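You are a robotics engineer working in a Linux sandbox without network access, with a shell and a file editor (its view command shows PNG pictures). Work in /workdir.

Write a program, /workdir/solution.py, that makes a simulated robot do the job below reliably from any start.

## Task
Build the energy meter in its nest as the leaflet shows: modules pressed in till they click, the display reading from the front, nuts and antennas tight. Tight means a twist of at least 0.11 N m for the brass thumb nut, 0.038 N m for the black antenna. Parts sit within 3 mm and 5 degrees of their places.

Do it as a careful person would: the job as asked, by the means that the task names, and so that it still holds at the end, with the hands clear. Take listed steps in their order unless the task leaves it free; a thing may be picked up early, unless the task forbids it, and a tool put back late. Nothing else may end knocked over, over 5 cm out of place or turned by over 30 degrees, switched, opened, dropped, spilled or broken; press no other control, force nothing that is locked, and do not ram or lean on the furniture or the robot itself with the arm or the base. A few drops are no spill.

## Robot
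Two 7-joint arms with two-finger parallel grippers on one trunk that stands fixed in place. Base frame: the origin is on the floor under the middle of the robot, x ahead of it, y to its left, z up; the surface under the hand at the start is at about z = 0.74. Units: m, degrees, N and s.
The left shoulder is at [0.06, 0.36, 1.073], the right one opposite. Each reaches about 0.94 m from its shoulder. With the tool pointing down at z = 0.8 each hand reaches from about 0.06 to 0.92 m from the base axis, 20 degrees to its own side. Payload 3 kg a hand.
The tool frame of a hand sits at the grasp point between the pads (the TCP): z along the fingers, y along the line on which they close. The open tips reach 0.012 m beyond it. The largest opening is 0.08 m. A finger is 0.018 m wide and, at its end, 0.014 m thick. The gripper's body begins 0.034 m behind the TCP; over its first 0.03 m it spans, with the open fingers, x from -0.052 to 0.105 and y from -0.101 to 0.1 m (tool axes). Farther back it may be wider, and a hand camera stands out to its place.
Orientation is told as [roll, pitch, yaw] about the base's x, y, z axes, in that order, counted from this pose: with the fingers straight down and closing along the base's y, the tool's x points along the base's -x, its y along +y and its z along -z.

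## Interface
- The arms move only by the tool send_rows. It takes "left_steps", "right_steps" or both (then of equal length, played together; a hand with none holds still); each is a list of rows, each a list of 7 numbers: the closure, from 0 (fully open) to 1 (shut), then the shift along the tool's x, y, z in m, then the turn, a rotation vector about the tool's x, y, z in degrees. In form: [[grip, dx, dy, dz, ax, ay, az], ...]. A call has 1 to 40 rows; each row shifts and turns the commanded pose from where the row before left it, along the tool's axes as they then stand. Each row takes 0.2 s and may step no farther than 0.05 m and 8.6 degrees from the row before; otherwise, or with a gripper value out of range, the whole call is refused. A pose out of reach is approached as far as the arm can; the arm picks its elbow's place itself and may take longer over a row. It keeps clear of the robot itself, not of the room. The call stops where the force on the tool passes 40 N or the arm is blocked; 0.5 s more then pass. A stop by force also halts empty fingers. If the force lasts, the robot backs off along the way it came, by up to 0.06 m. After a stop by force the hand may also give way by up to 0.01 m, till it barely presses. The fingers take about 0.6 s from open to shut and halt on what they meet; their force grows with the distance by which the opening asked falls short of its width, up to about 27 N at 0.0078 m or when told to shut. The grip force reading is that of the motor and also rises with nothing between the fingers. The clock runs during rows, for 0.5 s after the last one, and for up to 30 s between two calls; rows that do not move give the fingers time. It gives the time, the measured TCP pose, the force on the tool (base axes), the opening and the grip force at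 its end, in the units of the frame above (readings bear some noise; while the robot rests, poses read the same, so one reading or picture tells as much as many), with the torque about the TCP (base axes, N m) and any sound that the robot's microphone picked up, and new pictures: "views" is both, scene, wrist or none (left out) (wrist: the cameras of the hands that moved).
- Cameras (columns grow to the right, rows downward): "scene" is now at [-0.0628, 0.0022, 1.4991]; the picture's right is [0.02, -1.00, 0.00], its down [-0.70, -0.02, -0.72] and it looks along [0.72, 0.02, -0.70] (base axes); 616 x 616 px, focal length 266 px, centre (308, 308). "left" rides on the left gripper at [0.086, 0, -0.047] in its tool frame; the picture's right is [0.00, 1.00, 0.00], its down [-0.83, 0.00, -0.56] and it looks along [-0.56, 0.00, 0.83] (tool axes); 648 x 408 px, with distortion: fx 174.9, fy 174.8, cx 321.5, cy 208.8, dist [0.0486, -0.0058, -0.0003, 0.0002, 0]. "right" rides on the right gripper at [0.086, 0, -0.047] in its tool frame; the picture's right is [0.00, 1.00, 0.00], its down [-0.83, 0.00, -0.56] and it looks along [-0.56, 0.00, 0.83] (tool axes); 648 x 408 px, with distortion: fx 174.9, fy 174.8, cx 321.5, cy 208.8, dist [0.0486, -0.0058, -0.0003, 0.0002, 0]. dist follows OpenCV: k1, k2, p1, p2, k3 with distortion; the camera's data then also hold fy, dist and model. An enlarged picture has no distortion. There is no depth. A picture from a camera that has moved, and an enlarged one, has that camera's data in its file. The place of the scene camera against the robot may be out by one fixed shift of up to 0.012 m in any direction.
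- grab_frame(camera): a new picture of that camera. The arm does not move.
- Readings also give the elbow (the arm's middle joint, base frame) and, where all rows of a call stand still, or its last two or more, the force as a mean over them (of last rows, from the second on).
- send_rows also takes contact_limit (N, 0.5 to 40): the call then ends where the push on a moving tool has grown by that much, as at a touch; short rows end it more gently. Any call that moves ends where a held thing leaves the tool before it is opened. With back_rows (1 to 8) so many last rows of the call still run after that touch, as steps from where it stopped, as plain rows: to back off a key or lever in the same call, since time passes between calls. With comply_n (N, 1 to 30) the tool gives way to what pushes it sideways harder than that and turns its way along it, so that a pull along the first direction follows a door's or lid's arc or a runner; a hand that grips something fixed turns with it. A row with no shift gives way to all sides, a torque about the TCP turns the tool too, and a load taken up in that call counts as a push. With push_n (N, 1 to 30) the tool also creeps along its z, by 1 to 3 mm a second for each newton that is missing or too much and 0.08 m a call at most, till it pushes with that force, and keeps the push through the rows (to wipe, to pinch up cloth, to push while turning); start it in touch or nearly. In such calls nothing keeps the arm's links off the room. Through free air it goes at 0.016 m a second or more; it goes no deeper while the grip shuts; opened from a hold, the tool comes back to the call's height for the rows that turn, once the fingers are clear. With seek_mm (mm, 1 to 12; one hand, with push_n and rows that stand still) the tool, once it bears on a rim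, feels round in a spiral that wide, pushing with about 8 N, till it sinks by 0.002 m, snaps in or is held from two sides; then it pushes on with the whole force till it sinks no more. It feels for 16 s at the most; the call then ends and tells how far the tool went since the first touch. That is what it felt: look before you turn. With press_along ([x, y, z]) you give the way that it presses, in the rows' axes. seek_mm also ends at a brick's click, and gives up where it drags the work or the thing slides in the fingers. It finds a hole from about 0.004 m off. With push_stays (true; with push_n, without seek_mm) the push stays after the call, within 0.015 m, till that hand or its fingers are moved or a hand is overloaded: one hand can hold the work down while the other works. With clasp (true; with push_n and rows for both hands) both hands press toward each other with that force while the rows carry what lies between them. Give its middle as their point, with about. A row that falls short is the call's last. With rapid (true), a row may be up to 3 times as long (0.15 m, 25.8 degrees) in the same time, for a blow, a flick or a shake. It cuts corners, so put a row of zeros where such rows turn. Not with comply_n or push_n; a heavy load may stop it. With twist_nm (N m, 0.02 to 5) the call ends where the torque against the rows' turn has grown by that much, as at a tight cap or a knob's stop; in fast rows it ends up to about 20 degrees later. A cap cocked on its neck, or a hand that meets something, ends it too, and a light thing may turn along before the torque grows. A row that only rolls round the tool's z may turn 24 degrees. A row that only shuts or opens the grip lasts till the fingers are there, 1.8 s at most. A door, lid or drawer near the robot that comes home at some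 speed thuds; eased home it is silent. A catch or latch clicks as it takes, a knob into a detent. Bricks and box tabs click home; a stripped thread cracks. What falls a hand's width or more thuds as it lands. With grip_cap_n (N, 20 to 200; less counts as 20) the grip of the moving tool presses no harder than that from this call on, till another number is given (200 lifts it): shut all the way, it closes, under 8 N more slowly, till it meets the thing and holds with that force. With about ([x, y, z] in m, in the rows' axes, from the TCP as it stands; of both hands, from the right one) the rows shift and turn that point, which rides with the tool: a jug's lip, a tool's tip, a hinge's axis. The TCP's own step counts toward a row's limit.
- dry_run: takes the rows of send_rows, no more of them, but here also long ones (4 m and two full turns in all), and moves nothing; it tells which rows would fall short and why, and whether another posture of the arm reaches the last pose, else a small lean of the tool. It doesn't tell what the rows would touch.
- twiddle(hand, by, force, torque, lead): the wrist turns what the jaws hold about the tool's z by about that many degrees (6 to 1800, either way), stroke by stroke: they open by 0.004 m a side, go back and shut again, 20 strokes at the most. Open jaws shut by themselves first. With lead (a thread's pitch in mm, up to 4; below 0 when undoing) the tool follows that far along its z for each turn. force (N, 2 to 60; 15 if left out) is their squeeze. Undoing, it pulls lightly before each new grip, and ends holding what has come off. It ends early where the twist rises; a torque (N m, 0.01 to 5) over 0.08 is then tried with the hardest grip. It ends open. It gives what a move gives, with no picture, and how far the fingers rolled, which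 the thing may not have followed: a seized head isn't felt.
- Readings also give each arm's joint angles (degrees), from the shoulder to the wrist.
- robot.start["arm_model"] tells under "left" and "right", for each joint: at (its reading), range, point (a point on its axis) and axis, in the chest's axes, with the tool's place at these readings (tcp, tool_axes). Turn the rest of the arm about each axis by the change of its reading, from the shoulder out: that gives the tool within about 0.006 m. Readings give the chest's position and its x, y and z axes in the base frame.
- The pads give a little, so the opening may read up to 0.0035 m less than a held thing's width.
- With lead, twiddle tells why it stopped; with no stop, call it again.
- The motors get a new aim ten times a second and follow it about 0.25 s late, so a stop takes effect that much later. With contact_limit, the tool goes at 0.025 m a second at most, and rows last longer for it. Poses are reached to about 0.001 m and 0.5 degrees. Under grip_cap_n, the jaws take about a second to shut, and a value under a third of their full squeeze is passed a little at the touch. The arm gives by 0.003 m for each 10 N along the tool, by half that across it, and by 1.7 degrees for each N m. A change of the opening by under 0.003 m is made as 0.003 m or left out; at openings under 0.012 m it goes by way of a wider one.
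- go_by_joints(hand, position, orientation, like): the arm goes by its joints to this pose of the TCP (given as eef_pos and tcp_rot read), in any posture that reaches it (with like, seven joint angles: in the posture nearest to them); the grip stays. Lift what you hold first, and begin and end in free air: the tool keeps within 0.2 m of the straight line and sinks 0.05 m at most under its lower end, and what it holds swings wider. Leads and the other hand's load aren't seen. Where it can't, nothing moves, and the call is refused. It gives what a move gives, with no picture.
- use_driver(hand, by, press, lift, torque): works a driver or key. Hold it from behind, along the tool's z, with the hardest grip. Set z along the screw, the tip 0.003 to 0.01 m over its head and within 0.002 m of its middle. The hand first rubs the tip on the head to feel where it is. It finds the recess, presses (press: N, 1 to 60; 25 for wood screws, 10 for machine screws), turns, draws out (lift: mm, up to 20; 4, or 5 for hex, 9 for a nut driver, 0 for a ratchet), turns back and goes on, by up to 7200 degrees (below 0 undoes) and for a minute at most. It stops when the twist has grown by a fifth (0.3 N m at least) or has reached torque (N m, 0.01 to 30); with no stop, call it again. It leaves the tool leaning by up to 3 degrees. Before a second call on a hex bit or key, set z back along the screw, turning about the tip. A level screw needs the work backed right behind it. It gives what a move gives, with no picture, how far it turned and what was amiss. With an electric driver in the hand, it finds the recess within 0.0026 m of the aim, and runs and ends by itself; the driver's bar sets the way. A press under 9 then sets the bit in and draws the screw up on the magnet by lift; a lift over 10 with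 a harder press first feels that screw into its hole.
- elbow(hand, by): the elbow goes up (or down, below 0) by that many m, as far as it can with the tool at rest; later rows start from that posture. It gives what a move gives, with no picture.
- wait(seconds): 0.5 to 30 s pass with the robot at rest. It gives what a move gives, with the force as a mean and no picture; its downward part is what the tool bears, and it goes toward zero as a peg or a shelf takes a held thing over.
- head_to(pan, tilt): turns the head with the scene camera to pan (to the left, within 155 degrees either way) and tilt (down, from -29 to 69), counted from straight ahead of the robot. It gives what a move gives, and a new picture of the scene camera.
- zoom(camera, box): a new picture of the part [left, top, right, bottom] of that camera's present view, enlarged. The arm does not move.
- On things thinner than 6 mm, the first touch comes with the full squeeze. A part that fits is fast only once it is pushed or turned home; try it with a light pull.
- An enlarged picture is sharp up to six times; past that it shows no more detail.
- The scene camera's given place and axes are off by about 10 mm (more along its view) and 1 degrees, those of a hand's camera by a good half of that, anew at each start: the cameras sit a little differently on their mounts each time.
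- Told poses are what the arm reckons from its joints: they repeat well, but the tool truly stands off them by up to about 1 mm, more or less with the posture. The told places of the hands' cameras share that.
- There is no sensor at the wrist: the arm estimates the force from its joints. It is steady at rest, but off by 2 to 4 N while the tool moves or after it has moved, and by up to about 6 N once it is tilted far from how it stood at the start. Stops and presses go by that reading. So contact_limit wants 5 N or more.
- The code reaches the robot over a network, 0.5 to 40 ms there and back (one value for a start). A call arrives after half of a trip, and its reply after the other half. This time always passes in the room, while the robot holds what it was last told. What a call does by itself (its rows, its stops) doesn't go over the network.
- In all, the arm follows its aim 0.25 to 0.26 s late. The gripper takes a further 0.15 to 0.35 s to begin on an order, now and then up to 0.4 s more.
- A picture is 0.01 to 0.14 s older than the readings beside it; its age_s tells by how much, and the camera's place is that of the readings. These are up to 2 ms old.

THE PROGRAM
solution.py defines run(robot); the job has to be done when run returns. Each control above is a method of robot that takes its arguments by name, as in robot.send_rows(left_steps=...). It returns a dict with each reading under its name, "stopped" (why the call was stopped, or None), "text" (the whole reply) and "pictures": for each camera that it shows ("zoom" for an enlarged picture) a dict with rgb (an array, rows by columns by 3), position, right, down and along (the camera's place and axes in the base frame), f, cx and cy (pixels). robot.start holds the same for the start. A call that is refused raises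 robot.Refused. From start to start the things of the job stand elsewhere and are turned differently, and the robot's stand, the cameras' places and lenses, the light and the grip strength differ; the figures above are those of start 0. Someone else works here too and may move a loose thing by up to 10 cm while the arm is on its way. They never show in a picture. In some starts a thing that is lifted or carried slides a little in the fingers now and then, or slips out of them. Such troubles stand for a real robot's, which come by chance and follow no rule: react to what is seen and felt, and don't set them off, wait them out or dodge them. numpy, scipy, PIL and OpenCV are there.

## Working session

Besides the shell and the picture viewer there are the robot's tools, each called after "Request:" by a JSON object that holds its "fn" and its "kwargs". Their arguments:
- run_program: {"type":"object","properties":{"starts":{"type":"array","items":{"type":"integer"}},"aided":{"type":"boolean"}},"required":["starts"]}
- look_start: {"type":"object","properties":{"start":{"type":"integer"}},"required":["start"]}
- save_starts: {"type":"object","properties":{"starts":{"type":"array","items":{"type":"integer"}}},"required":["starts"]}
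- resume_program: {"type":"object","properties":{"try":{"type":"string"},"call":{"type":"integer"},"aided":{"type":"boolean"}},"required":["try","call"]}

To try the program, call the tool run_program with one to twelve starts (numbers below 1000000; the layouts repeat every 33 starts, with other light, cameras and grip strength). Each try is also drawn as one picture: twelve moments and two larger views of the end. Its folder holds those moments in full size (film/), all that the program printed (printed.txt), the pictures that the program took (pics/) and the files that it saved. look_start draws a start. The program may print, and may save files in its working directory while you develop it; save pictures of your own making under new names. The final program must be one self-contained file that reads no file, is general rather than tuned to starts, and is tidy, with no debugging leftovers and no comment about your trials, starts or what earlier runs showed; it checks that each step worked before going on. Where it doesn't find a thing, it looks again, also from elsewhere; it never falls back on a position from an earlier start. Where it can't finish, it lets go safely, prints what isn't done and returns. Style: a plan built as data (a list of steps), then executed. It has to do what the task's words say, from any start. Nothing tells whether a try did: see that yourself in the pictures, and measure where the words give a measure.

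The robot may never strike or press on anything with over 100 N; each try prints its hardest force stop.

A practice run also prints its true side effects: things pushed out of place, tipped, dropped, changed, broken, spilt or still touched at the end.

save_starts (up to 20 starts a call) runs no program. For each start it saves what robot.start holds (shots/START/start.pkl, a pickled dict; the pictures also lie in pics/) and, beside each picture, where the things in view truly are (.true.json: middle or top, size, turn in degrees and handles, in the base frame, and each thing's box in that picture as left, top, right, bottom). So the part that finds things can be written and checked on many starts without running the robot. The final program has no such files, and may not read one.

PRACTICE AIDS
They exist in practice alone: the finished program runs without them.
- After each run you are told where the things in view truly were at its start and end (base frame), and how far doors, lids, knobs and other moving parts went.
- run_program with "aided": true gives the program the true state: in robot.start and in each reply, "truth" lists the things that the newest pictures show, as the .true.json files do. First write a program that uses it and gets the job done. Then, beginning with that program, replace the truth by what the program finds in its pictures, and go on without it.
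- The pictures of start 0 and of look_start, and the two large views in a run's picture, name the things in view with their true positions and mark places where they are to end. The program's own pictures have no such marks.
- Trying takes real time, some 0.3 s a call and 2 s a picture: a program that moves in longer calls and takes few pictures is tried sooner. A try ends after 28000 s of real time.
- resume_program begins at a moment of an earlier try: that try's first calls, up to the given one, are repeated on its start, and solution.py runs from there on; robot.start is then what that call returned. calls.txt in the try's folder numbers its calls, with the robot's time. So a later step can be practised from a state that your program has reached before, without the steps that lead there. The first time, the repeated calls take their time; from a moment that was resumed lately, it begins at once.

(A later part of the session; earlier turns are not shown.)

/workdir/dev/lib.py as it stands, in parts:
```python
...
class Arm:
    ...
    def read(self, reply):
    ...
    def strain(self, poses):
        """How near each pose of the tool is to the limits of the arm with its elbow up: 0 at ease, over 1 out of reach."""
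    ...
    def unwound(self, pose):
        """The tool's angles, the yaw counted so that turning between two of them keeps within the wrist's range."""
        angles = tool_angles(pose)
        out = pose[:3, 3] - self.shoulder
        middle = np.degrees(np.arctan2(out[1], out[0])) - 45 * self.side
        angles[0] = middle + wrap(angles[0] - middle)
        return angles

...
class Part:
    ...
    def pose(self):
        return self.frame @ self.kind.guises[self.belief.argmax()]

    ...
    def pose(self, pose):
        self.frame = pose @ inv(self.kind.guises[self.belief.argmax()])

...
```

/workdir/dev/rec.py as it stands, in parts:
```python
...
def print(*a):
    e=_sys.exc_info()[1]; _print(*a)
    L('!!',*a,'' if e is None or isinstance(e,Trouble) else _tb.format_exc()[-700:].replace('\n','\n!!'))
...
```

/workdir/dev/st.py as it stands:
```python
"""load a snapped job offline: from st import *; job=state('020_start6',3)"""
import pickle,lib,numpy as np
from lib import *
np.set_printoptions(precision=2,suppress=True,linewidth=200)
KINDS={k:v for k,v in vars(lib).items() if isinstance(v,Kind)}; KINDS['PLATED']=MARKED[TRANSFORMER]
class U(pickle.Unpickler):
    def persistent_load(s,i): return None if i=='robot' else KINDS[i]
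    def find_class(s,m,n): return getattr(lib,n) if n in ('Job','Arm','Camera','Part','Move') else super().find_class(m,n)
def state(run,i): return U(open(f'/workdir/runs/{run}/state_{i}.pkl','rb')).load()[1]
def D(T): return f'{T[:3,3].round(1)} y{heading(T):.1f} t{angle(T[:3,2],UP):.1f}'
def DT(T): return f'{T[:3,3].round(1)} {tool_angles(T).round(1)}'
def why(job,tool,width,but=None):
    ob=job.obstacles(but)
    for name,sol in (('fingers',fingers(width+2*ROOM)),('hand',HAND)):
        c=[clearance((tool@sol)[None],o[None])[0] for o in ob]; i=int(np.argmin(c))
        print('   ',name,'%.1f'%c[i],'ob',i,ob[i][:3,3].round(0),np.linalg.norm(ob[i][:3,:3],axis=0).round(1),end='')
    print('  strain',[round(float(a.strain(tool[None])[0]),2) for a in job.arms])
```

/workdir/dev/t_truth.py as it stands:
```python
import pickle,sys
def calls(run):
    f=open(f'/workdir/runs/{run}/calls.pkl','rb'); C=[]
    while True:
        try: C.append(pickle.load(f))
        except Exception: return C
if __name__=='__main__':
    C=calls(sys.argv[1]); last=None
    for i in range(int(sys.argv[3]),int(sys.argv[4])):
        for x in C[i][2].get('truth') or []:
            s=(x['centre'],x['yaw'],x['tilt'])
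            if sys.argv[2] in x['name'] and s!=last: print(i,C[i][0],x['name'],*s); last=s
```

```bash
cd /workdir/dev; cat > t_j.py <<'E'
from st import *
from t_truth import calls
import sys
C=calls('022_start1'); am=C[0][2]['arm_model']
for k,v in am['left'].items(): print(k,np.round(v,3).tolist())
print(am['right']['range'])
for run,h,rng in (('022_start1','left',range(232,262)),('022_start7','right',range(214,232))):
    C=calls(run); job=state(run,3); arm=job.arms[h=='right']
    for i in rng:
        r=C[i][2]
        if C[i][0] in('zoom','wait'): continue
        arm.read(r); print(i,C[i][0],DT(arm.pose),r[h+'_joint angles'],'strain %.2f'%arm.strain(arm.pose[None])[0],arm.unwound(arm.pose).round())
E
./p t_j.py; grep -n "dry_run" *.py | head
```

```text
at [7.33, -1.23, 2.99, 127.73, 0.06, 53.49, 10.28]
range [[-164.0, 164.0], [-99.0, 99.0], [-164.0, 164.0], [6.0, 174.0], [-164.0, 164.0], [-33.0, 179.0], [-209.0, 119.0]]
point [[0.06, 0.36, 0.0], [0.06, 0.36, 0.0], [0.053, 0.361, 0.316], [0.134, 0.346, 0.318], [0.486, 0.282, 0.156], [0.486, 0.282, 0.156], [0.573, 0.266, 0.049]]
axis [[0.0, 0.0, -1.0], [0.128, 0.992, 0.0], [0.021, -0.003, -1.0], [0.179, 0.984, 0.001], [-0.791, 0.143, 0.595], [0.178, 0.984, 0.0], [-0.0, -0.0, 1.0]]
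d_reach.py:16:        r=robot.dry_run(right_steps=rows)Traceback (most recent call last):
  File "/workdir/dev/t_j.py", line 5, in <module>
    for k,v in am['left'].items(): print(k,np.round(v,3).tolist())
                                           ~~~~~~~~^^^^^
    return _wrapfunc(a, 'round', decimals=decimals, out=out)
    return _wrapit(obj, method, *args, **kwds)
    result = getattr(arr, method)(*args, **kwds)
numpy._core._exceptions._UFuncOutputCastingError: Cannot cast ufunc 'multiply' output from dtype('float64') to dtype('bool') with casting rule 'same_kind'
```

```bash
cd /workdir/dev; echo == 2; ./lg 022_start2 45 "  mark\|elbow"; echo == 6; ./lg 022_start6 50 "  mark\|elbow"
```

```text
== 2
 552 1560s   locate spacer 0.08 [ 860.3 -124.7  745.7] y-121.0 t90.0 off [ 12.9  -10.18  -0.02]
 557 1573s   detect spacer 1s 0.42 0.29 0.29 0.28 0.28 0.26
 561 1581s   locate spacer 0.02 [791.3 259.4 753.7] y0.4 t90.0 off [-1.05 -0.41 -6.  ]
 564 1585s   locate spacer 0.07 [736.2 355.8 749.3] y-63.7 t68.0 off [-12.16   6.54   3.61]
 567 1588s   locate spacer 0.07 [825.7 353.6 748.7] y-103.4 t107.6 off [10.64  1.28  2.97]
 571 1598s   detect spacer 1s 0.35 0.32 0.31 0.31 0.28 0.27
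 574 1607s   locate spacer 0.17 [ 572.6 -166.6  753.7] y-91.1 t90.0 off [4.45 6.62 8.  ]
 579 1623s   locate spacer 0.05 [ 334.  -121.4  745.7] y-170.6 t90.0 off [-0.91 -8.58 -0.01]
 582 1626s   locate spacer 0.04 [ 334.  -128.   745.7] y-170.7 t90.0 off [-0.83 13.38  0.01]
 585 1633s   detect spacer 1s 0.50 0.47 0.46 0.45 0.39 0.37
 588 1640s   locate spacer 0.15 [495.    8.1 771. ] y-45.9 t90.0 off [13.07  5.05  0.05]
 591 1643s   locate spacer 0.31 [504.3 -22.5 746.1] y137.5 t90.0 off [  0.72  -5.2  -24.89]
 594 1645s   locate spacer 0.28 [503.5 -23.  746.7] y139.4 t90.0 off [-0.8  -0.45  0.63]
 594 1646s   plan 0s left [511.7 -30.3 746.7] [ -41.8  -90.  -180. ] > [715.8  69.9 786.1] [-90.  -0.   0.] w 12.0 last True cost inf
 594 1646s   plan 0s left [502.  -28.8 756.7] [-105.    0.    0.] > [ 366.7 -124.7  755.7] [120.   0.   0.] w 26.8328490453562 last True cost 1.8
 597 1650s   refine spacer 0.22 [503.5 -23.  746.7] y139.4 t90.0 moved [0. 0. 0.]
 597 1650s !! lay spacer: the spacer has been moved 
 602 1658s   detect spacer 2s 0.52 0.50 0.47 0.47 0.41 0.40
 605 1663s   locate spacer 0.17 [543.6  48.6 772.7] y-133.7 t90.0 off [15.06 -5.72  1.75]
 608 1667s   locate spacer 0.20 [666.1  89.1 762.8] y3.7 t90.0 off [11.91 10.36  0.07]
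 611 1670s   locate spacer 0.15 [560.6  94.6 769.7] y-66.6 t75.0 off [ 3.47 11.21 -1.23]
 619 1682s   detect spacer 5s 0.47 0.43 0.43 0.40 0.39 0.38
 622 1690s   locate spacer 0.12 [ 567.3 -163.6  745.7] y-82.2 t90.0 off [ 7.33  1.59 -0.04]
 625 1693s   locate spacer 0.19 [ 847.9 -176.   745.8] y-5.9 t90.0 off [  3.31 -14.84   0.03]
 630 1704s   locate spacer 0.06 [ 862.3 -105.8  745.7] y175.9 t90.0 off [17.83 -4.33  0.  ]
 633 1710s   detect spacer 2s 0.57 0.44 0.42 0.42 0.41 0.40
 637 1716s   locate spacer 0.04 [359.  194.6 745.8] y3.8 t90.6 off [-18.28   8.85   0.11]
 642 1726s   locate spacer 0.20 [486.4   9.1 769.5] y121.4 t90.0 off [-8.84  2.94 -1.43]
 646 1730s   locate spacer 0.23 [527.8  53.1 764.2] y-135.2 t90.4 off [ 8.66 19.6  -6.8 ]
 650 1736s   detect spacer 1s 0.45 0.43 0.39 0.32 0.32 0.31
 653 1742s   locate spacer 0.17 [660.7 -94.8 762.7] y94.3 t90.0 off [-7.16 16.12 -0.01]
 656 1746s   locate spacer 0.17 [726.1 -92.9 771.5] y-73.6 t104.6 off [ 5.94 18.41  8.73]
 660 1751s   locate spacer 0.08 [ 846.7 -352.   745.7] y-17.0 t90.0 off [ 8.11 19.48 -0.02]
 663 1758s   detect spacer 2s 0.48 0.45 0.45 0.44 0.43 0.43
 666 1765s   locate spacer 0.09 [588.7 -16.4 760.9] y4.4 t18.0 off [-0.23  3.47  1.18]
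 669 1769s   locate spacer 0.31 [604.6  67.7 753.4] y46.4 t90.0 off [  3.03  -9.62 -17.55]
 673 1779s   locate spacer 0.19 [601.3  65.6 778.2] y3.3 t27.0 off [-3.32 -2.07 24.85]
 673 1779s !! lay spacer: the spacer is not where it was seen 
 678 1789s   detect spacer 2s 0.61 0.49 0.47 0.44 0.44 0.43
 681 1794s   locate spacer 0.22 [ 565.9 -168.8  745.8] y-89.6 t90.0 off [ 9.66 -7.61  0.04]
 684 1799s   locate spacer 0.24 [555.1  86.8 768.8] y-37.5 t57.9 off [-3.71  1.32 -2.14]
 687 1802s   locate spacer 0.21 [555.   86.9 768.2] y-43.2 t56.2 off [-0.05  0.09 -0.61]
 687 1802s !! lay spacer: the spacer is not where it was seen 
 687 1802s !! GAVE UP 8
 687 1802s RESULT False
== 6
 417 1255s   plan 0s left [ 866.1 -263.1  768.4] [-0.  0.  0.] > [370.   40.4 768.4] [-165.    0.    0.] w 16.97071331401032 last True cost inf
 417 1255s   plan 0s left [ 866.1 -263.1  768.4] [-0.  0.  0.] > [ 489.8 -139.8  768.4] [-0.  0.  0.] w 16.97071331401032 last True cost inf
 417 1255s !! lay spacer: no hand gets at the spacer 
 422 1261s   locate spacer 0.49 [ 866.  -263.   752.4] y0.0 t0.0 off [-0.14  0.1   0.03]
 422 1261s   plan 0s left [ 866.  -263.   763.4] [ 0.  0. -0.] > [715.9 -10.  786.8] [-90.1   0.    0. ] w 12.0 last True cost inf
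 422 1262s   plan 0s left [ 866.  -263.   768.4] [-0.  0.  0.] > [369.8 -79.6 768.4] [-165.    0.    0.] w 16.970797274634247 last True cost inf
 422 1262s   plan 0s left [ 866.  -263.   768.4] [-0.  0.  0.] > [ 429.8 -139.7  768.4] [-0.  0.  0.] w 16.970797274634247 last True cost inf
 422 1262s   plan 0s left [ 866.  -263.   768.4] [-0.  0.  0.] > [369.9 -19.6 768.4] [-165.    0.    0.] w 16.970797274634247 last True cost inf
 422 1263s   plan 0s left [ 866.  -263.   768.4] [-0.  0.  0.] > [ 369.8 -139.6  768.4] [-0.  0.  0.] w 16.970797274634247 last True cost inf
 422 1263s   plan 0s left [ 866.  -263.   768.4] [-0.  0.  0.] > [370.   40.4 768.4] [-165.    0.    0.] w 16.970797274634247 last True cost inf
 422 1263s   plan 0s left [ 866.  -263.   768.4] [-0.  0.  0.] > [ 489.8 -139.8  768.4] [-0.  0.  0.] w 16.970797274634247 last True cost inf
 422 1263s !! lay spacer: no hand gets at the spacer 
 427 1269s   locate spacer 0.47 [ 865.9 -262.8  752.4] y0.0 t0.0 off [-0.14  0.17  0.  ]
 427 1269s   plan 0s left [ 865.9 -262.8  763.4] [ 0.  0. -0.] > [715.9 -10.  786.8] [-90.1   0.    0. ] w 12.0 last True cost inf
 427 1270s   plan 0s left [ 865.9 -262.8  768.4] [-0.  0.  0.] > [369.8 -79.6 768.4] [-165.    0.    0.] w 16.97078956029143 last True cost inf
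 427 1270s   plan 0s left [ 865.9 -262.8  768.4] [-0.  0.  0.] > [ 429.8 -139.7  768.4] [-0.  0.  0.] w 16.97078956029143 last True cost inf
 427 1271s   plan 0s left [ 865.9 -262.8  768.4] [-0.  0.  0.] > [369.9 -19.6 768.4] [-165.    0.    0.] w 16.97078956029143 last True cost inf
 427 1271s   plan 0s left [ 865.9 -262.8  768.4] [-0.  0.  0.] > [ 369.8 -139.6  768.4] [-0.  0.  0.] w 16.97078956029143 last True cost inf
 427 1271s   plan 0s left [ 865.9 -262.8  768.4] [-0.  0.  0.] > [370.   40.4 768.4] [-165.    0.    0.] w 16.97078956029143 last True cost inf
 427 1272s   plan 0s left [ 865.9 -262.8  768.4] [-0.  0.  0.] > [ 489.8 -139.8  768.4] [-0.  0.  0.] w 16.97078956029143 last True cost inf
 427 1272s !! lay spacer: no hand gets at the spacer 
 432 1278s   locate spacer 0.49 [ 866.3 -263.   752.5] y0.0 t0.0 off [ 0.41 -0.24  0.01]
 432 1278s   plan 0s left [ 866.3 -263.   763.5] [ 0.  0. -0.] > [715.9 -10.  786.8] [-90.1   0.    0. ] w 12.0 last True cost inf
 432 1278s   plan 0s left [ 866.3 -263.   768.5] [-0.  0.  0.] > [369.8 -79.6 768.4] [-165.    0.    0.] w 16.970730906922405 last True cost inf
 432 1279s   plan 0s left [ 866.3 -263.   768.5] [-0.  0.  0.] > [ 429.8 -139.7  768.4] [-0.  0.  0.] w 16.970730906922405 last True cost inf
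 432 1279s   plan 0s left [ 866.3 -263.   768.5] [-0.  0.  0.] > [369.9 -19.6 768.4] [-165.    0.    0.] w 16.970730906922405 last True cost inf
 432 1279s   plan 0s left [ 866.3 -263.   768.5] [-0.  0.  0.] > [ 369.8 -139.6  768.4] [-0.  0.  0.] w 16.970730906922405 last True cost inf
 432 1279s   plan 0s left [ 866.3 -263.   768.5] [-0.  0.  0.] > [370.   40.4 768.4] [-165.    0.    0.] w 16.970730906922405 last True cost inf
 432 1280s   plan 0s left [ 866.3 -263.   768.5] [-0.  0.  0.] > [ 489.8 -139.8  768.4] [-0.  0.  0.] w 16.970730906922405 last True cost inf
 432 1280s !! lay spacer: no hand gets at the spacer 
 437 1285s   locate spacer 0.46 [ 866.  -263.1  752.4] y0.0 t0.0 off [-0.28 -0.08 -0.06]
 437 1285s   plan 0s left [ 866.  -263.1  763.4] [ 0.  0. -0.] > [715.9 -10.  786.8] [-90.1   0.    0. ] w 12.0 last True cost inf
 437 1286s   plan 0s left [ 866.  -263.1  768.4] [-0.  0.  0.] > [369.8 -79.6 768.4] [-165.    0.    0.] w 16.970711191692555 last True cost inf
 437 1286s   plan 0s left [ 866.  -263.1  768.4] [-0.  0.  0.] > [ 429.8 -139.7  768.4] [-0.  0.  0.] w 16.970711191692555 last True cost inf
 437 1286s   plan 0s left [ 866.  -263.1  768.4] [-0.  0.  0.] > [369.9 -19.6 768.4] [-0.  0.  0.] w 16.970711191692555 last True cost inf
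 437 1287s   plan 0s left [ 866.  -263.1  768.4] [-0.  0.  0.] > [ 369.8 -139.6  768.4] [-0.  0.  0.] w 16.970711191692555 last True cost inf
 437 1287s   plan 0s left [ 866.  -263.1  768.4] [-0.  0.  0.] > [370.   40.4 768.4] [-165.    0.    0.] w 16.970711191692555 last True cost inf
 437 1287s   plan 0s left [ 866.  -263.1  768.4] [-0.  0.  0.] > [ 489.8 -139.8  768.4] [-0.  0.  0.] w 16.970711191692555 last True cost inf
 437 1287s !! lay spacer: no hand gets at the spacer 
 442 1293s   locate spacer 0.50 [ 866.4 -262.9  752.5] y0.0 t0.0 off [0.36 0.23 0.11]
 442 1293s   plan 0s left [ 866.4 -262.9  763.5] [ 0.  0. -0.] > [715.9 -10.  786.8] [-90.1   0.    0. ] w 12.0 last True cost inf
 442 1294s   plan 0s left [ 866.4 -262.9  768.5] [-0.  0.  0.] > [369.8 -79.6 768.4] [-165.    0.    0.] w 16.970923227957144 last True cost inf
 442 1294s   plan 0s left [ 866.4 -262.9  768.5] [-0.  0.  0.] > [ 429.8 -139.7  768.4] [-0.  0.  0.] w 16.970923227957144 last True cost inf
 442 1294s   plan 0s left [ 866.4 -262.9  768.5] [-0.  0.  0.] > [369.9 -19.6 768.4] [-165.    0.    0.] w 16.970923227957144 last True cost inf
 442 1295s   plan 0s left [ 866.4 -262.9  768.5] [-0.  0.  0.] > [ 369.8 -139.6  768.4] [-0.  0.  0.] w 16.970923227957144 last True cost inf
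 442 1295s   plan 0s left [ 866.4 -262.9  768.5] [-0.  0.  0.] > [370.   40.4 768.4] [-165.    0.    0.] w 16.970923227957144 last True cost inf
 442 1295s   plan 0s left [ 866.4 -262.9  768.5] [-0.  0.  0.] > [ 489.8 -139.8  768.4] [-0.  0.  0.] w 16.970923227957144 last True cost inf
 442 1295s !! lay spacer: no hand gets at the spacer 
 442 1295s !! GAVE UP 10
 442 1295s RESULT False
```

```bash
cd /workdir/dev; sed -i 's/^for k,v in am.*/print({k:v for k,v in am["left"].items() if k not in ("point","axis","range","at")})/' t_j.py; ./p t_j.py; cat d_reach.py
```

```text
{'slides': [False, False, False, False, False, False, False], 'tcp': [0.573, 0.2665, -0.0514], 'tool_axes': [[-1.0, 0.0, -0.0001], [0.0, 1.0, 0.0002], [0.0001, 0.0002, -1.0]]}
[[-164.0, 164.0], [-99.0, 99.0], [-164.0, 164.0], [6.0, 174.0], [-164.0, 164.0], [-33.0, 179.0], [-209.0, 119.0]]
232 send_rows [326.3 -87.1 794.9] [-120.6  -34.9    0. ] [26.4, 46.8, 15.7, 106.5, -132.9, -32.7, 55.0] strain 0.18 [-121.  -35.    0.]
235 send_rows [326.  -87.1 793. ] [-120.5  -34.9    0.1] [26.4, 47.1, 15.6, 106.5, -132.7, -32.6, 54.7] strain 0.18 [-121.  -35.    0.]
236 send_rows [325.6 -86.9 755.9] [-120.5  -34.9    0.1] [25.5, 52.4, 16.1, 104.7, -131.5, -30.1, 50.9] strain 0.29 [-121.  -35.    0.]
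238 send_rows [325.5 -86.9 756.1] [-120.5  -34.9    0.1] [25.5, 52.3, 16.1, 104.8, -131.5, -30.1, 50.9] strain 0.29 [-121.  -35.    0.]
239 send_rows [326.  -86.9 781.3] [-120.5  -34.9    0.1] [26.5, 48.5, 15.2, 106.2, -131.4, -32.0, 52.7] strain 0.22 [-121.  -35.    0.]
240 send_rows [ 342.1 -114.8  809.1] [-85.8 -14.8  -0.3] [65.7, 42.0, -16.8, 98.9, -143.6, -32.5, 118.7] strain 1.12 [-86. -15.  -0.]
242 send_rows [ 341.1 -113.6  820.2] [-85.8 -15.3  -0.2] [65.8, 40.3, -17.1, 100.1, -143.5, -32.7, 118.4] strain 1.09 [-86. -15.  -0.]
244 send_rows [ 339.9 -111.8  832.8] [-86.  -15.8  -0.7] [66.5, 38.2, -17.7, 101.5, -143.7, -32.6, 118.5] strain 1.08 [-86. -16.  -1.]
246 send_rows [ 339.5 -110.8  844.7] [-86.  -16.4  -0.7] [66.8, 36.6, -18.2, 102.4, -143.8, -33.1, 118.4] strain 1.05 [-86. -16.  -1.]
247 send_rows [ 338.7 -109.9  851.1] [-86.1 -16.8  -1.3] [67.2, 35.4, -18.4, 103.3, -143.9, -32.6, 118.4] strain 1.08 [-86. -17.  -1.]
249 send_rows [ 338.1 -108.8  859.3] [-86.  -16.9  -1.2] [67.9, 34.4, -19.2, 103.6, -144.3, -33.3, 118.9] strain 1.04 [-86. -17.  -1.]
250 send_rows [325.7 -89.9 776.4] [-120.   -34.9    0.1] [25.5, 49.7, 16.8, 105.4, -133.1, -30.8, 54.4] strain 0.24 [-120.  -35.    0.]
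253 send_rows [325.1 -90.3 755.9] [-120.5  -35.    -0. ] [25.3, 52.7, 16.8, 104.0, -132.7, -29.9, 52.2] strain 0.29 [-121.  -35.   -0.]
254 send_rows [325.2 -90.1 755. ] [-120.5  -35.    -0. ] [25.3, 52.9, 16.9, 104.0, -132.7, -29.8, 52.1] strain 0.30 [-121.  -35.   -0.]
255 send_rows [325.5 -90.1 779.7] [-120.5  -35.    -0. ] [24.9, 49.5, 17.7, 105.1, -134.9, -30.9, 55.7] strain 0.23 [-121.  -35.   -0.]
256 send_rows [421.3 195.7 936.3] [-50.8 -15.2  -0.3] [65.8, 8.0, -52.6, 133.5, -150.8, -32.4, 119.8] strain 1.01 [-51. -15.  -0.]
258 send_rows [420.7 195.9 938.9] [-50.9 -15.1  -0.3] [68.9, 8.0, -55.8, 133.5, -150.8, -32.8, 119.8] strain 1.01 [-51. -15.  -0.]
259 send_rows [420.7 196.  938.9] [-50.9 -15.1  -0.3] [68.9, 8.0, -55.8, 133.5, -150.8, -32.8, 119.8] strain 1.01 [-51. -15.  -0.]
261 send_rows [420.  196.5 943.2] [-50.9 -15.4  -0.7] [75.0, 7.7, -62.0, 133.9, -150.7, -32.9, 119.7] strain 1.03 [-51. -15.  -1.]
214 send_rows [ 837.6 -110.   842.5] [-20.2 -30.1   0. ] [20.1, 56.7, -1.0, 71.7, -34.9, 32.7, 66.5] strain 0.00 [-20. -30.   0.]
217 send_rows [ 842.  -124.8  842.5] [ 60.5 -29.9   0.1] [-16.8, 70.3, 47.7, 69.6, -31.1, 35.9, -39.8] strain 0.02 [ 61. -30.   0.]
218 elbow [ 842.3 -124.7  843. ] [ 60.5 -30.    0.1] [4.1, 58.4, 15.1, 70.5, 18.2, 33.5, -64.1] strain 0.02 [ 60. -30.   0.]
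221 send_rows [ 847.4 -116.   799.8] [-120.6   34.8   -0.2] [-25.5, 98.6, 80.4, 63.2, -77.4, 45.7, -208.5] strain 0.47 [239.  35.  -0.]
222 elbow [ 847.5 -114.8  799.2] [-120.7   34.9   -0.1] [-25.4, 98.6, 80.4, 63.0, -77.2, 45.6, -208.6] strain 0.47 [239.  35.  -0.]
225 send_rows [ 847.5 -114.7  799.2] [-120.7   34.9   -0.1] [-25.4, 98.6, 80.4, 63.0, -77.2, 45.6, -208.6] strain 0.47 [239.  35.  -0.]
226 send_rows [ 847.5 -114.7  799.2] [-120.7   34.9   -0.1] [-25.4, 98.6, 80.4, 63.0, -77.2, 45.6, -208.6] strain 0.47 [239.  35.  -0.]
228 send_rows [ 847.1 -115.7  858.3] [-120.7   34.9   -0.1] [-26.5, 87.1, 73.4, 68.0, -65.1, 43.6, -207.6] strain 0.60 [239.  35.  -0.]
229 send_rows [ 846.7 -122.   867.7] [ 12.3 -26.8  -0.3] [-6.6, 59.6, 32.7, 73.3, -49.8, 32.1, 31.0] strain 0.43 [ 12. -27.  -0.]
230 send_rows [ 864.6 -116.3  867.8] [  0.2 -29.9   0.1] [0.7, 60.9, 25.2, 66.9, -51.9, 33.3, 46.8] strain 0.32 [  0. -30.   0.]
231 elbow [ 864.7 -116.4  868.2] [  0.3 -30.    0.1] [15.4, 57.2, 2.3, 69.6, -23.0, 26.0, 34.3] strain 0.33 [  0. -30.   0.]
def run(robot):
    _sys.stdout=open('log.txt','w',buffering=1)
    L,R=arms=Arm(robot,'left'),Arm(robot,'right')
    park=lambda a: tool_pose((330,a.side*480,1000),0)
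    L.go(park(L))
    a=R; a.go(tool_pose((480,-200,950),0))
    rng=np.random.default_rng(0); out=[]
    for i in range(700):
        if i%2: p=(rng.uniform(330,560),rng.uniform(-350,250),760)
        else: p=(rng.uniform(560,950),rng.uniform(-430,220),765)
        T=tool_pose(p,rng.uniform(-180,180),rng.choice([0,0,-20,20,-35,-40,35,50,55]))
        top=T.copy(); top[2,3]=860
        poses=a.between(a.aim,top,np.linspace(0,1,13)[1:])+[T]; rows=[]; c=a.aim
        for q in poses:
            s=inv(c)@q; rows.append([0.0,*np.round(s[:3,3]/1000,6).tolist(),*np.round(rotvec(s),4).tolist()]); c=q
        r=robot.dry_run(right_steps=rows)
        out.append((T,{k:v for k,v in r.items() if k!='pictures'}))
    _pk.dump((out,a.shoulder),open('reach.pkl','wb'))
```

```bash
cd /workdir/dev; for i in 2 8; do grep -n -B22 -m1 "not seen in its place" ../runs/022_start$i/log.txt | cut -c1-250; done; grep -n -B8 -m1 "not where it was" ../runs/022_start6/log.txt | cut -c1-250
```

```text
208- 353 1166s   plan 0s left [ 370.3 -130.5  762.4] [178.6  -0.   -0. ] > [694.7 -36.1 785.6] [-90.   0.   0.] w 20.0 last True cost 1.3
209- 355 1173s    . elbow left [35.1, 32.9, 21.7, 119.1, -22.3, 31.9, -108.7]
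210- 357 1175s   refine transformer 0.82 [ 370.9 -130.8  750.1] y-180.0 t0.0 moved [ 0.62 -0.26  0.76]
211- 357 1175s   mark [[0.12, -0.79], [0.71, 0.72], [0.0, -0.08], [-0.04, -0.08]] [ 0.54 10.66 -0.03 -0.05]
212- 365 1194s   hold transformer 0.97 [695.  -35.2 783.2] y-90.0 t0.3 moved [ 0.27  0.14 -0.51] [-0.03 -0.21  0.01]
213- 366 1195s   fit align POWER 0.80 [693.8 -10.7 763.6] y-90.0 t0.0 moved [-0.93 -0.6   0.47] [ 0.01 -0.   -0.  ]
214- 368 1197s   home [693.7 -36.6 786.8] [-90.    0.2   0. ]
215- 369 1202s    . send_rows {'contact_limit': 7} [693.5 -36.  788.5] F [-0.9, -1.5, 2.8] gap 19.2 
216- 370 1228s    . send_rows {'push_n': 28, 'seek_mm': 3} [693.3 -36.7 787.6] F [-1.0, -1.5, 1.8] gap 19.2 the left tool went since the first touch: [-0.0007, 0.0, -0.0008]|heard: snap|stopped in row 3 (left hand): it sank and bears again, or is hel
217- 370 1228s   pushed [693.3 -36.7 787.6] [-1.  -1.5  1.8] True
218- 374 1234s   count_in transformer 0.32 [693.8 -36.6 773.9] y-89.7 t0.0 moved [-0.94 -0.58  1.26]
219- 374 1234s SNAP 8 call 374 rss 729 cpu 107
220- 374 1234s STEP 8 lay spacer
221- 378 1243s   locate spacer 0.75 [ 653.2 -175.6  759.8] y-0.0 t0.0 off [-1.15  0.59  0.1 ]
222- 378 1244s   plan 1s right [ 653.2 -175.6  770.8] [30. -0.  0.] > [715.8  69.9 786.1] [45.  0.  0.] w 12.0 last True cost 1.5
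223- 381 1249s   refine spacer 0.42 [ 652.6 -176.3  759.8] y-0.0 t0.0 moved [-0.63 -0.71 -0.03]
224- 389 1264s   hold spacer 0.76 [715.8  70.6 832.9] y14.8 t0.1 moved [-0.48  0.29 -1.5 ] [ 0.02 -0.14  0.  ]
225- 390 1265s   fit align NEST 0.91 [693.2 -10.9 756.9] y-90.2 t0.0 moved [-1.58 -0.85  0.18] [ 0.   -0.   -0.15]
226- 392 1267s   home [713.8  68.  785.1] [44.8  0.1 -0. ]
227- 393 1270s    . send_rows {'contact_limit': 10} [713.7  67.8 830.3] F [-0.4, 2.1, -0.7] gap 11.1 
228- 395 1276s    . send_rows {'contact_limit': 10} [713.8  67.7 784.9] F [0.9, 0.4, 3.9] gap 11.1 
229- 400 1285s   count_in spacer 0.03 [714.3  69.1 775.2] y15.0 t0.0 moved [-1.43 -0.85  0.03]
230: 400 1285s !! lay spacer: the spacer is not seen in its place 
240- 416 1269s   plan 0s right [319.2  99.6 762.2] [150.2   0.    0. ] > [644.7  14.4 785.4] [90.  0.  0.] w 20.0 last True cost 1.3
241- 419 1275s   refine transformer 0.82 [320.5  99.7 750. ] y150.0 t0.0 moved [1.27 0.09 0.81]
242- 419 1276s   mark [[0.16, -0.8], [0.71, 0.74], [0.02, -0.08], [-0.04, -0.06]] [ 0.34 11.64 -0.01 -0.28]
243- 427 1290s   hold transformer 0.91 [645.2  14.8 782.7] y90.0 t0.2 moved [ 0.25 -0.    0.21] [ 0.01 -0.13 -0.01]
244- 428 1291s   fit align POWER 0.79 [644.6  38.6 763.2] y-90.2 t0.0 moved [-0.12 -1.81  0.28] [ 0.   0.  -0.2]
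245- 430 1293s   home [644.5  12.1 786.4] [89.8  0.1 -0. ]
246- 431 1298s    . send_rows {'contact_limit': 7} [644.6  12.7 788.2] F [0.4, 0.0, 3.3] gap 19.4 
247- 432 1328s    . send_rows {'push_n': 28, 'seek_mm': 3} [644.3  14.5 786.8] F [-0.7, -0.7, 2.9] gap 19.4 the right tool went since the first touch: [-0.0004, 0.0017, -0.0012]|heard: snap|stopped in row 3 (right hand): it sank and bears again, or i
248- 432 1328s   pushed [644.3  14.5 786.8] [-0.7 -0.7  2.9] True
249- 436 1333s   count_in transformer 0.52 [644.3  14.5 773.5] y90.0 t0.0 moved [-0.44  0.04  1.05]
250- 436 1333s SNAP 8 call 436 rss 729 cpu 121
251- 436 1333s STEP 8 lay spacer
252- 439 1338s   locate spacer 0.63 [ 691.5 -277.   759.7] y0.0 t0.0 off [-0.81 -1.41  0.14]
253- 439 1339s   plan 1s right [ 691.5 -277.   770.7] [-75.   0.   0.] > [665.6 120.5 785.9] [45.  0.  0.] w 12.0 last True cost 1.3
254- 441 1344s    . elbow right [23.1, 38.0, -16.2, 106.4, 16.3, 37.9, 72.2]
255- 443 1345s   refine spacer 0.86 [ 691.2 -275.9  759.9] y0.0 t0.0 moved [-0.33  1.11  0.21]
256- 451 1361s   hold spacer 0.76 [665.5 120.4 831.5] y119.8 t0.3 moved [-0.19 -0.06 -0.54] [ 0.03 -0.07  0.  ]
257- 452 1362s   fit align NEST 0.89 [644.5  40.3 756.5] y-90.1 t0.0 moved [-0.21 -0.1   0.  ] [ 0.    0.01 -0.13]
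258- 454 1365s   home [665.  119.8 785.9] [44.9  0.1 -0. ]
259- 455 1367s    . send_rows {'contact_limit': 10} [664.9 119.9 831. ] F [-0.2, 0.2, 0.9] gap 11.4 
260- 457 1374s    . send_rows {'contact_limit': 10} [665.5 119.8 786.3] F [-3.0, -2.2, 5.2] gap 11.4 
261- 462 1384s   count_in spacer 0.10 [666.  120.4 775.3] y120.0 t0.0 moved [ 0.33 -0.07  0.43]
262: 462 1384s !! lay spacer: the spacer is not seen in its place 
189- 320 1037s    . send_rows {'contact_limit': 7} [695.4  14.  788. ] F [-1.8, 1.4, 5.3] gap 19.1 
190- 321 1062s    . send_rows {'push_n': 28, 'seek_mm': 3} [693.4  14.4 786.8] F [-1.5, 0.2, 3.1] gap 19.1 the left tool went since the first touch: [-0.0021, 0.0002, -0.0009]|heard: snap|stopped in row 3 (left hand): it sank and bears again, or is h
191- 321 1062s   pushed [693.4  14.4 786.8] [-1.5  0.2  3.1] True
192- 325 1067s   count_in transformer 0.30 [693.3  13.9 774.2] y-89.9 t0.0 moved [-1.7  -0.12  0.91]
193- 325 1067s SNAP 8 call 325 rss 605 cpu 94
194- 325 1067s STEP 8 lay spacer
195- 327 1072s    . elbow left [31.5, 66.3, -21.6, 57.2, 12.3, 30.9, 18.2]
196- 329 1074s   locate spacer 0.12 [873.4 101.6 746.4] y82.1 t90.0 off [ 4.81 10.04 -0.02]
197: 329 1074s !! lay spacer: the spacer is not where it was seen 
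```

```bash
cd /workdir/dev; ./p ov.py 022_start2,022_start8,022_start5,022_start6 6 300 SPACER refine raw >/dev/null; cp /tmp/m.png /tmp/a.png; grep -h "count_in spacer" ../runs/02*/log.txt | cut -c1-120
```

```text
 439 1168s   count_in spacer 0.50 [666.2 169.1 776.7] y-120.1 t0.2 moved [ 0.23 -0.13  0.49]
 485 1302s   count_in spacer 0.54 [623.2 169.7 776.6] y-60.4 t0.1 moved [-0.05 -0.07  0.41]
 511 1372s   count_in spacer 0.37 [666.2  36.9 774.9] y-180.0 t0.3 moved [ 0.12 -1.08  0.22]
 539 1450s   count_in spacer 0.40 [624.5  39.3 777. ] y-120.6 t1.0 moved [1.17 0.41 0.83]
 400 1285s   count_in spacer 0.03 [714.3  69.1 775.2] y15.0 t0.0 moved [-1.43 -0.85  0.03]
 411 1299s   count_in spacer 0.15 [664.7 119.6 775.1] y14.9 t0.0 moved [-1.36  0.03 -0.15]
 436 1358s   count_in spacer 0.54 [623.1 120.5 775.6] y-105.1 t0.0 moved [-0.91  0.91  0.39]
 462 1405s   count_in spacer 0.26 [665.7 -10.6 775.2] y-30.1 t0.0 moved [-0.21 -0.14 -0.05]
 507 1485s   count_in spacer 0.38 [623.2 -11.1 775. ] y-0.1 t0.0 moved [-0.69 -0.66 -0.22]
 383 1185s   count_in spacer 0.41 [714.5 119.5 776. ] y-0.1 t0.0 moved [-1.61 -0.43  0.21]
 408 1236s   count_in spacer 0.58 [673.3 119.8 776.1] y-30.1 t0.0 moved [-0.75 -0.19  0.3 ]
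 462 1384s   count_in spacer 0.10 [666.  120.4 775.3] y120.0 t0.0 moved [ 0.33 -0.07  0.43]
 490 1440s   count_in spacer 0.14 [666.2 120.9 775.3] y-15.0 t0.0 moved [0.59 0.43 0.42]
 517 1491s   count_in spacer 0.54 [623.9 121.1 775.3] y30.0 t0.0 moved [0.25 0.72 0.43]
 586 1613s   count_in spacer 0.36 [666.7  -9.2 775.3] y-105.0 t0.0 moved [1.01 0.3  0.38]
 648 1750s   count_in spacer 0.38 [624.2 -10.7 775. ] y75.0 t0.0 moved [ 0.52 -1.09  0.06]
```

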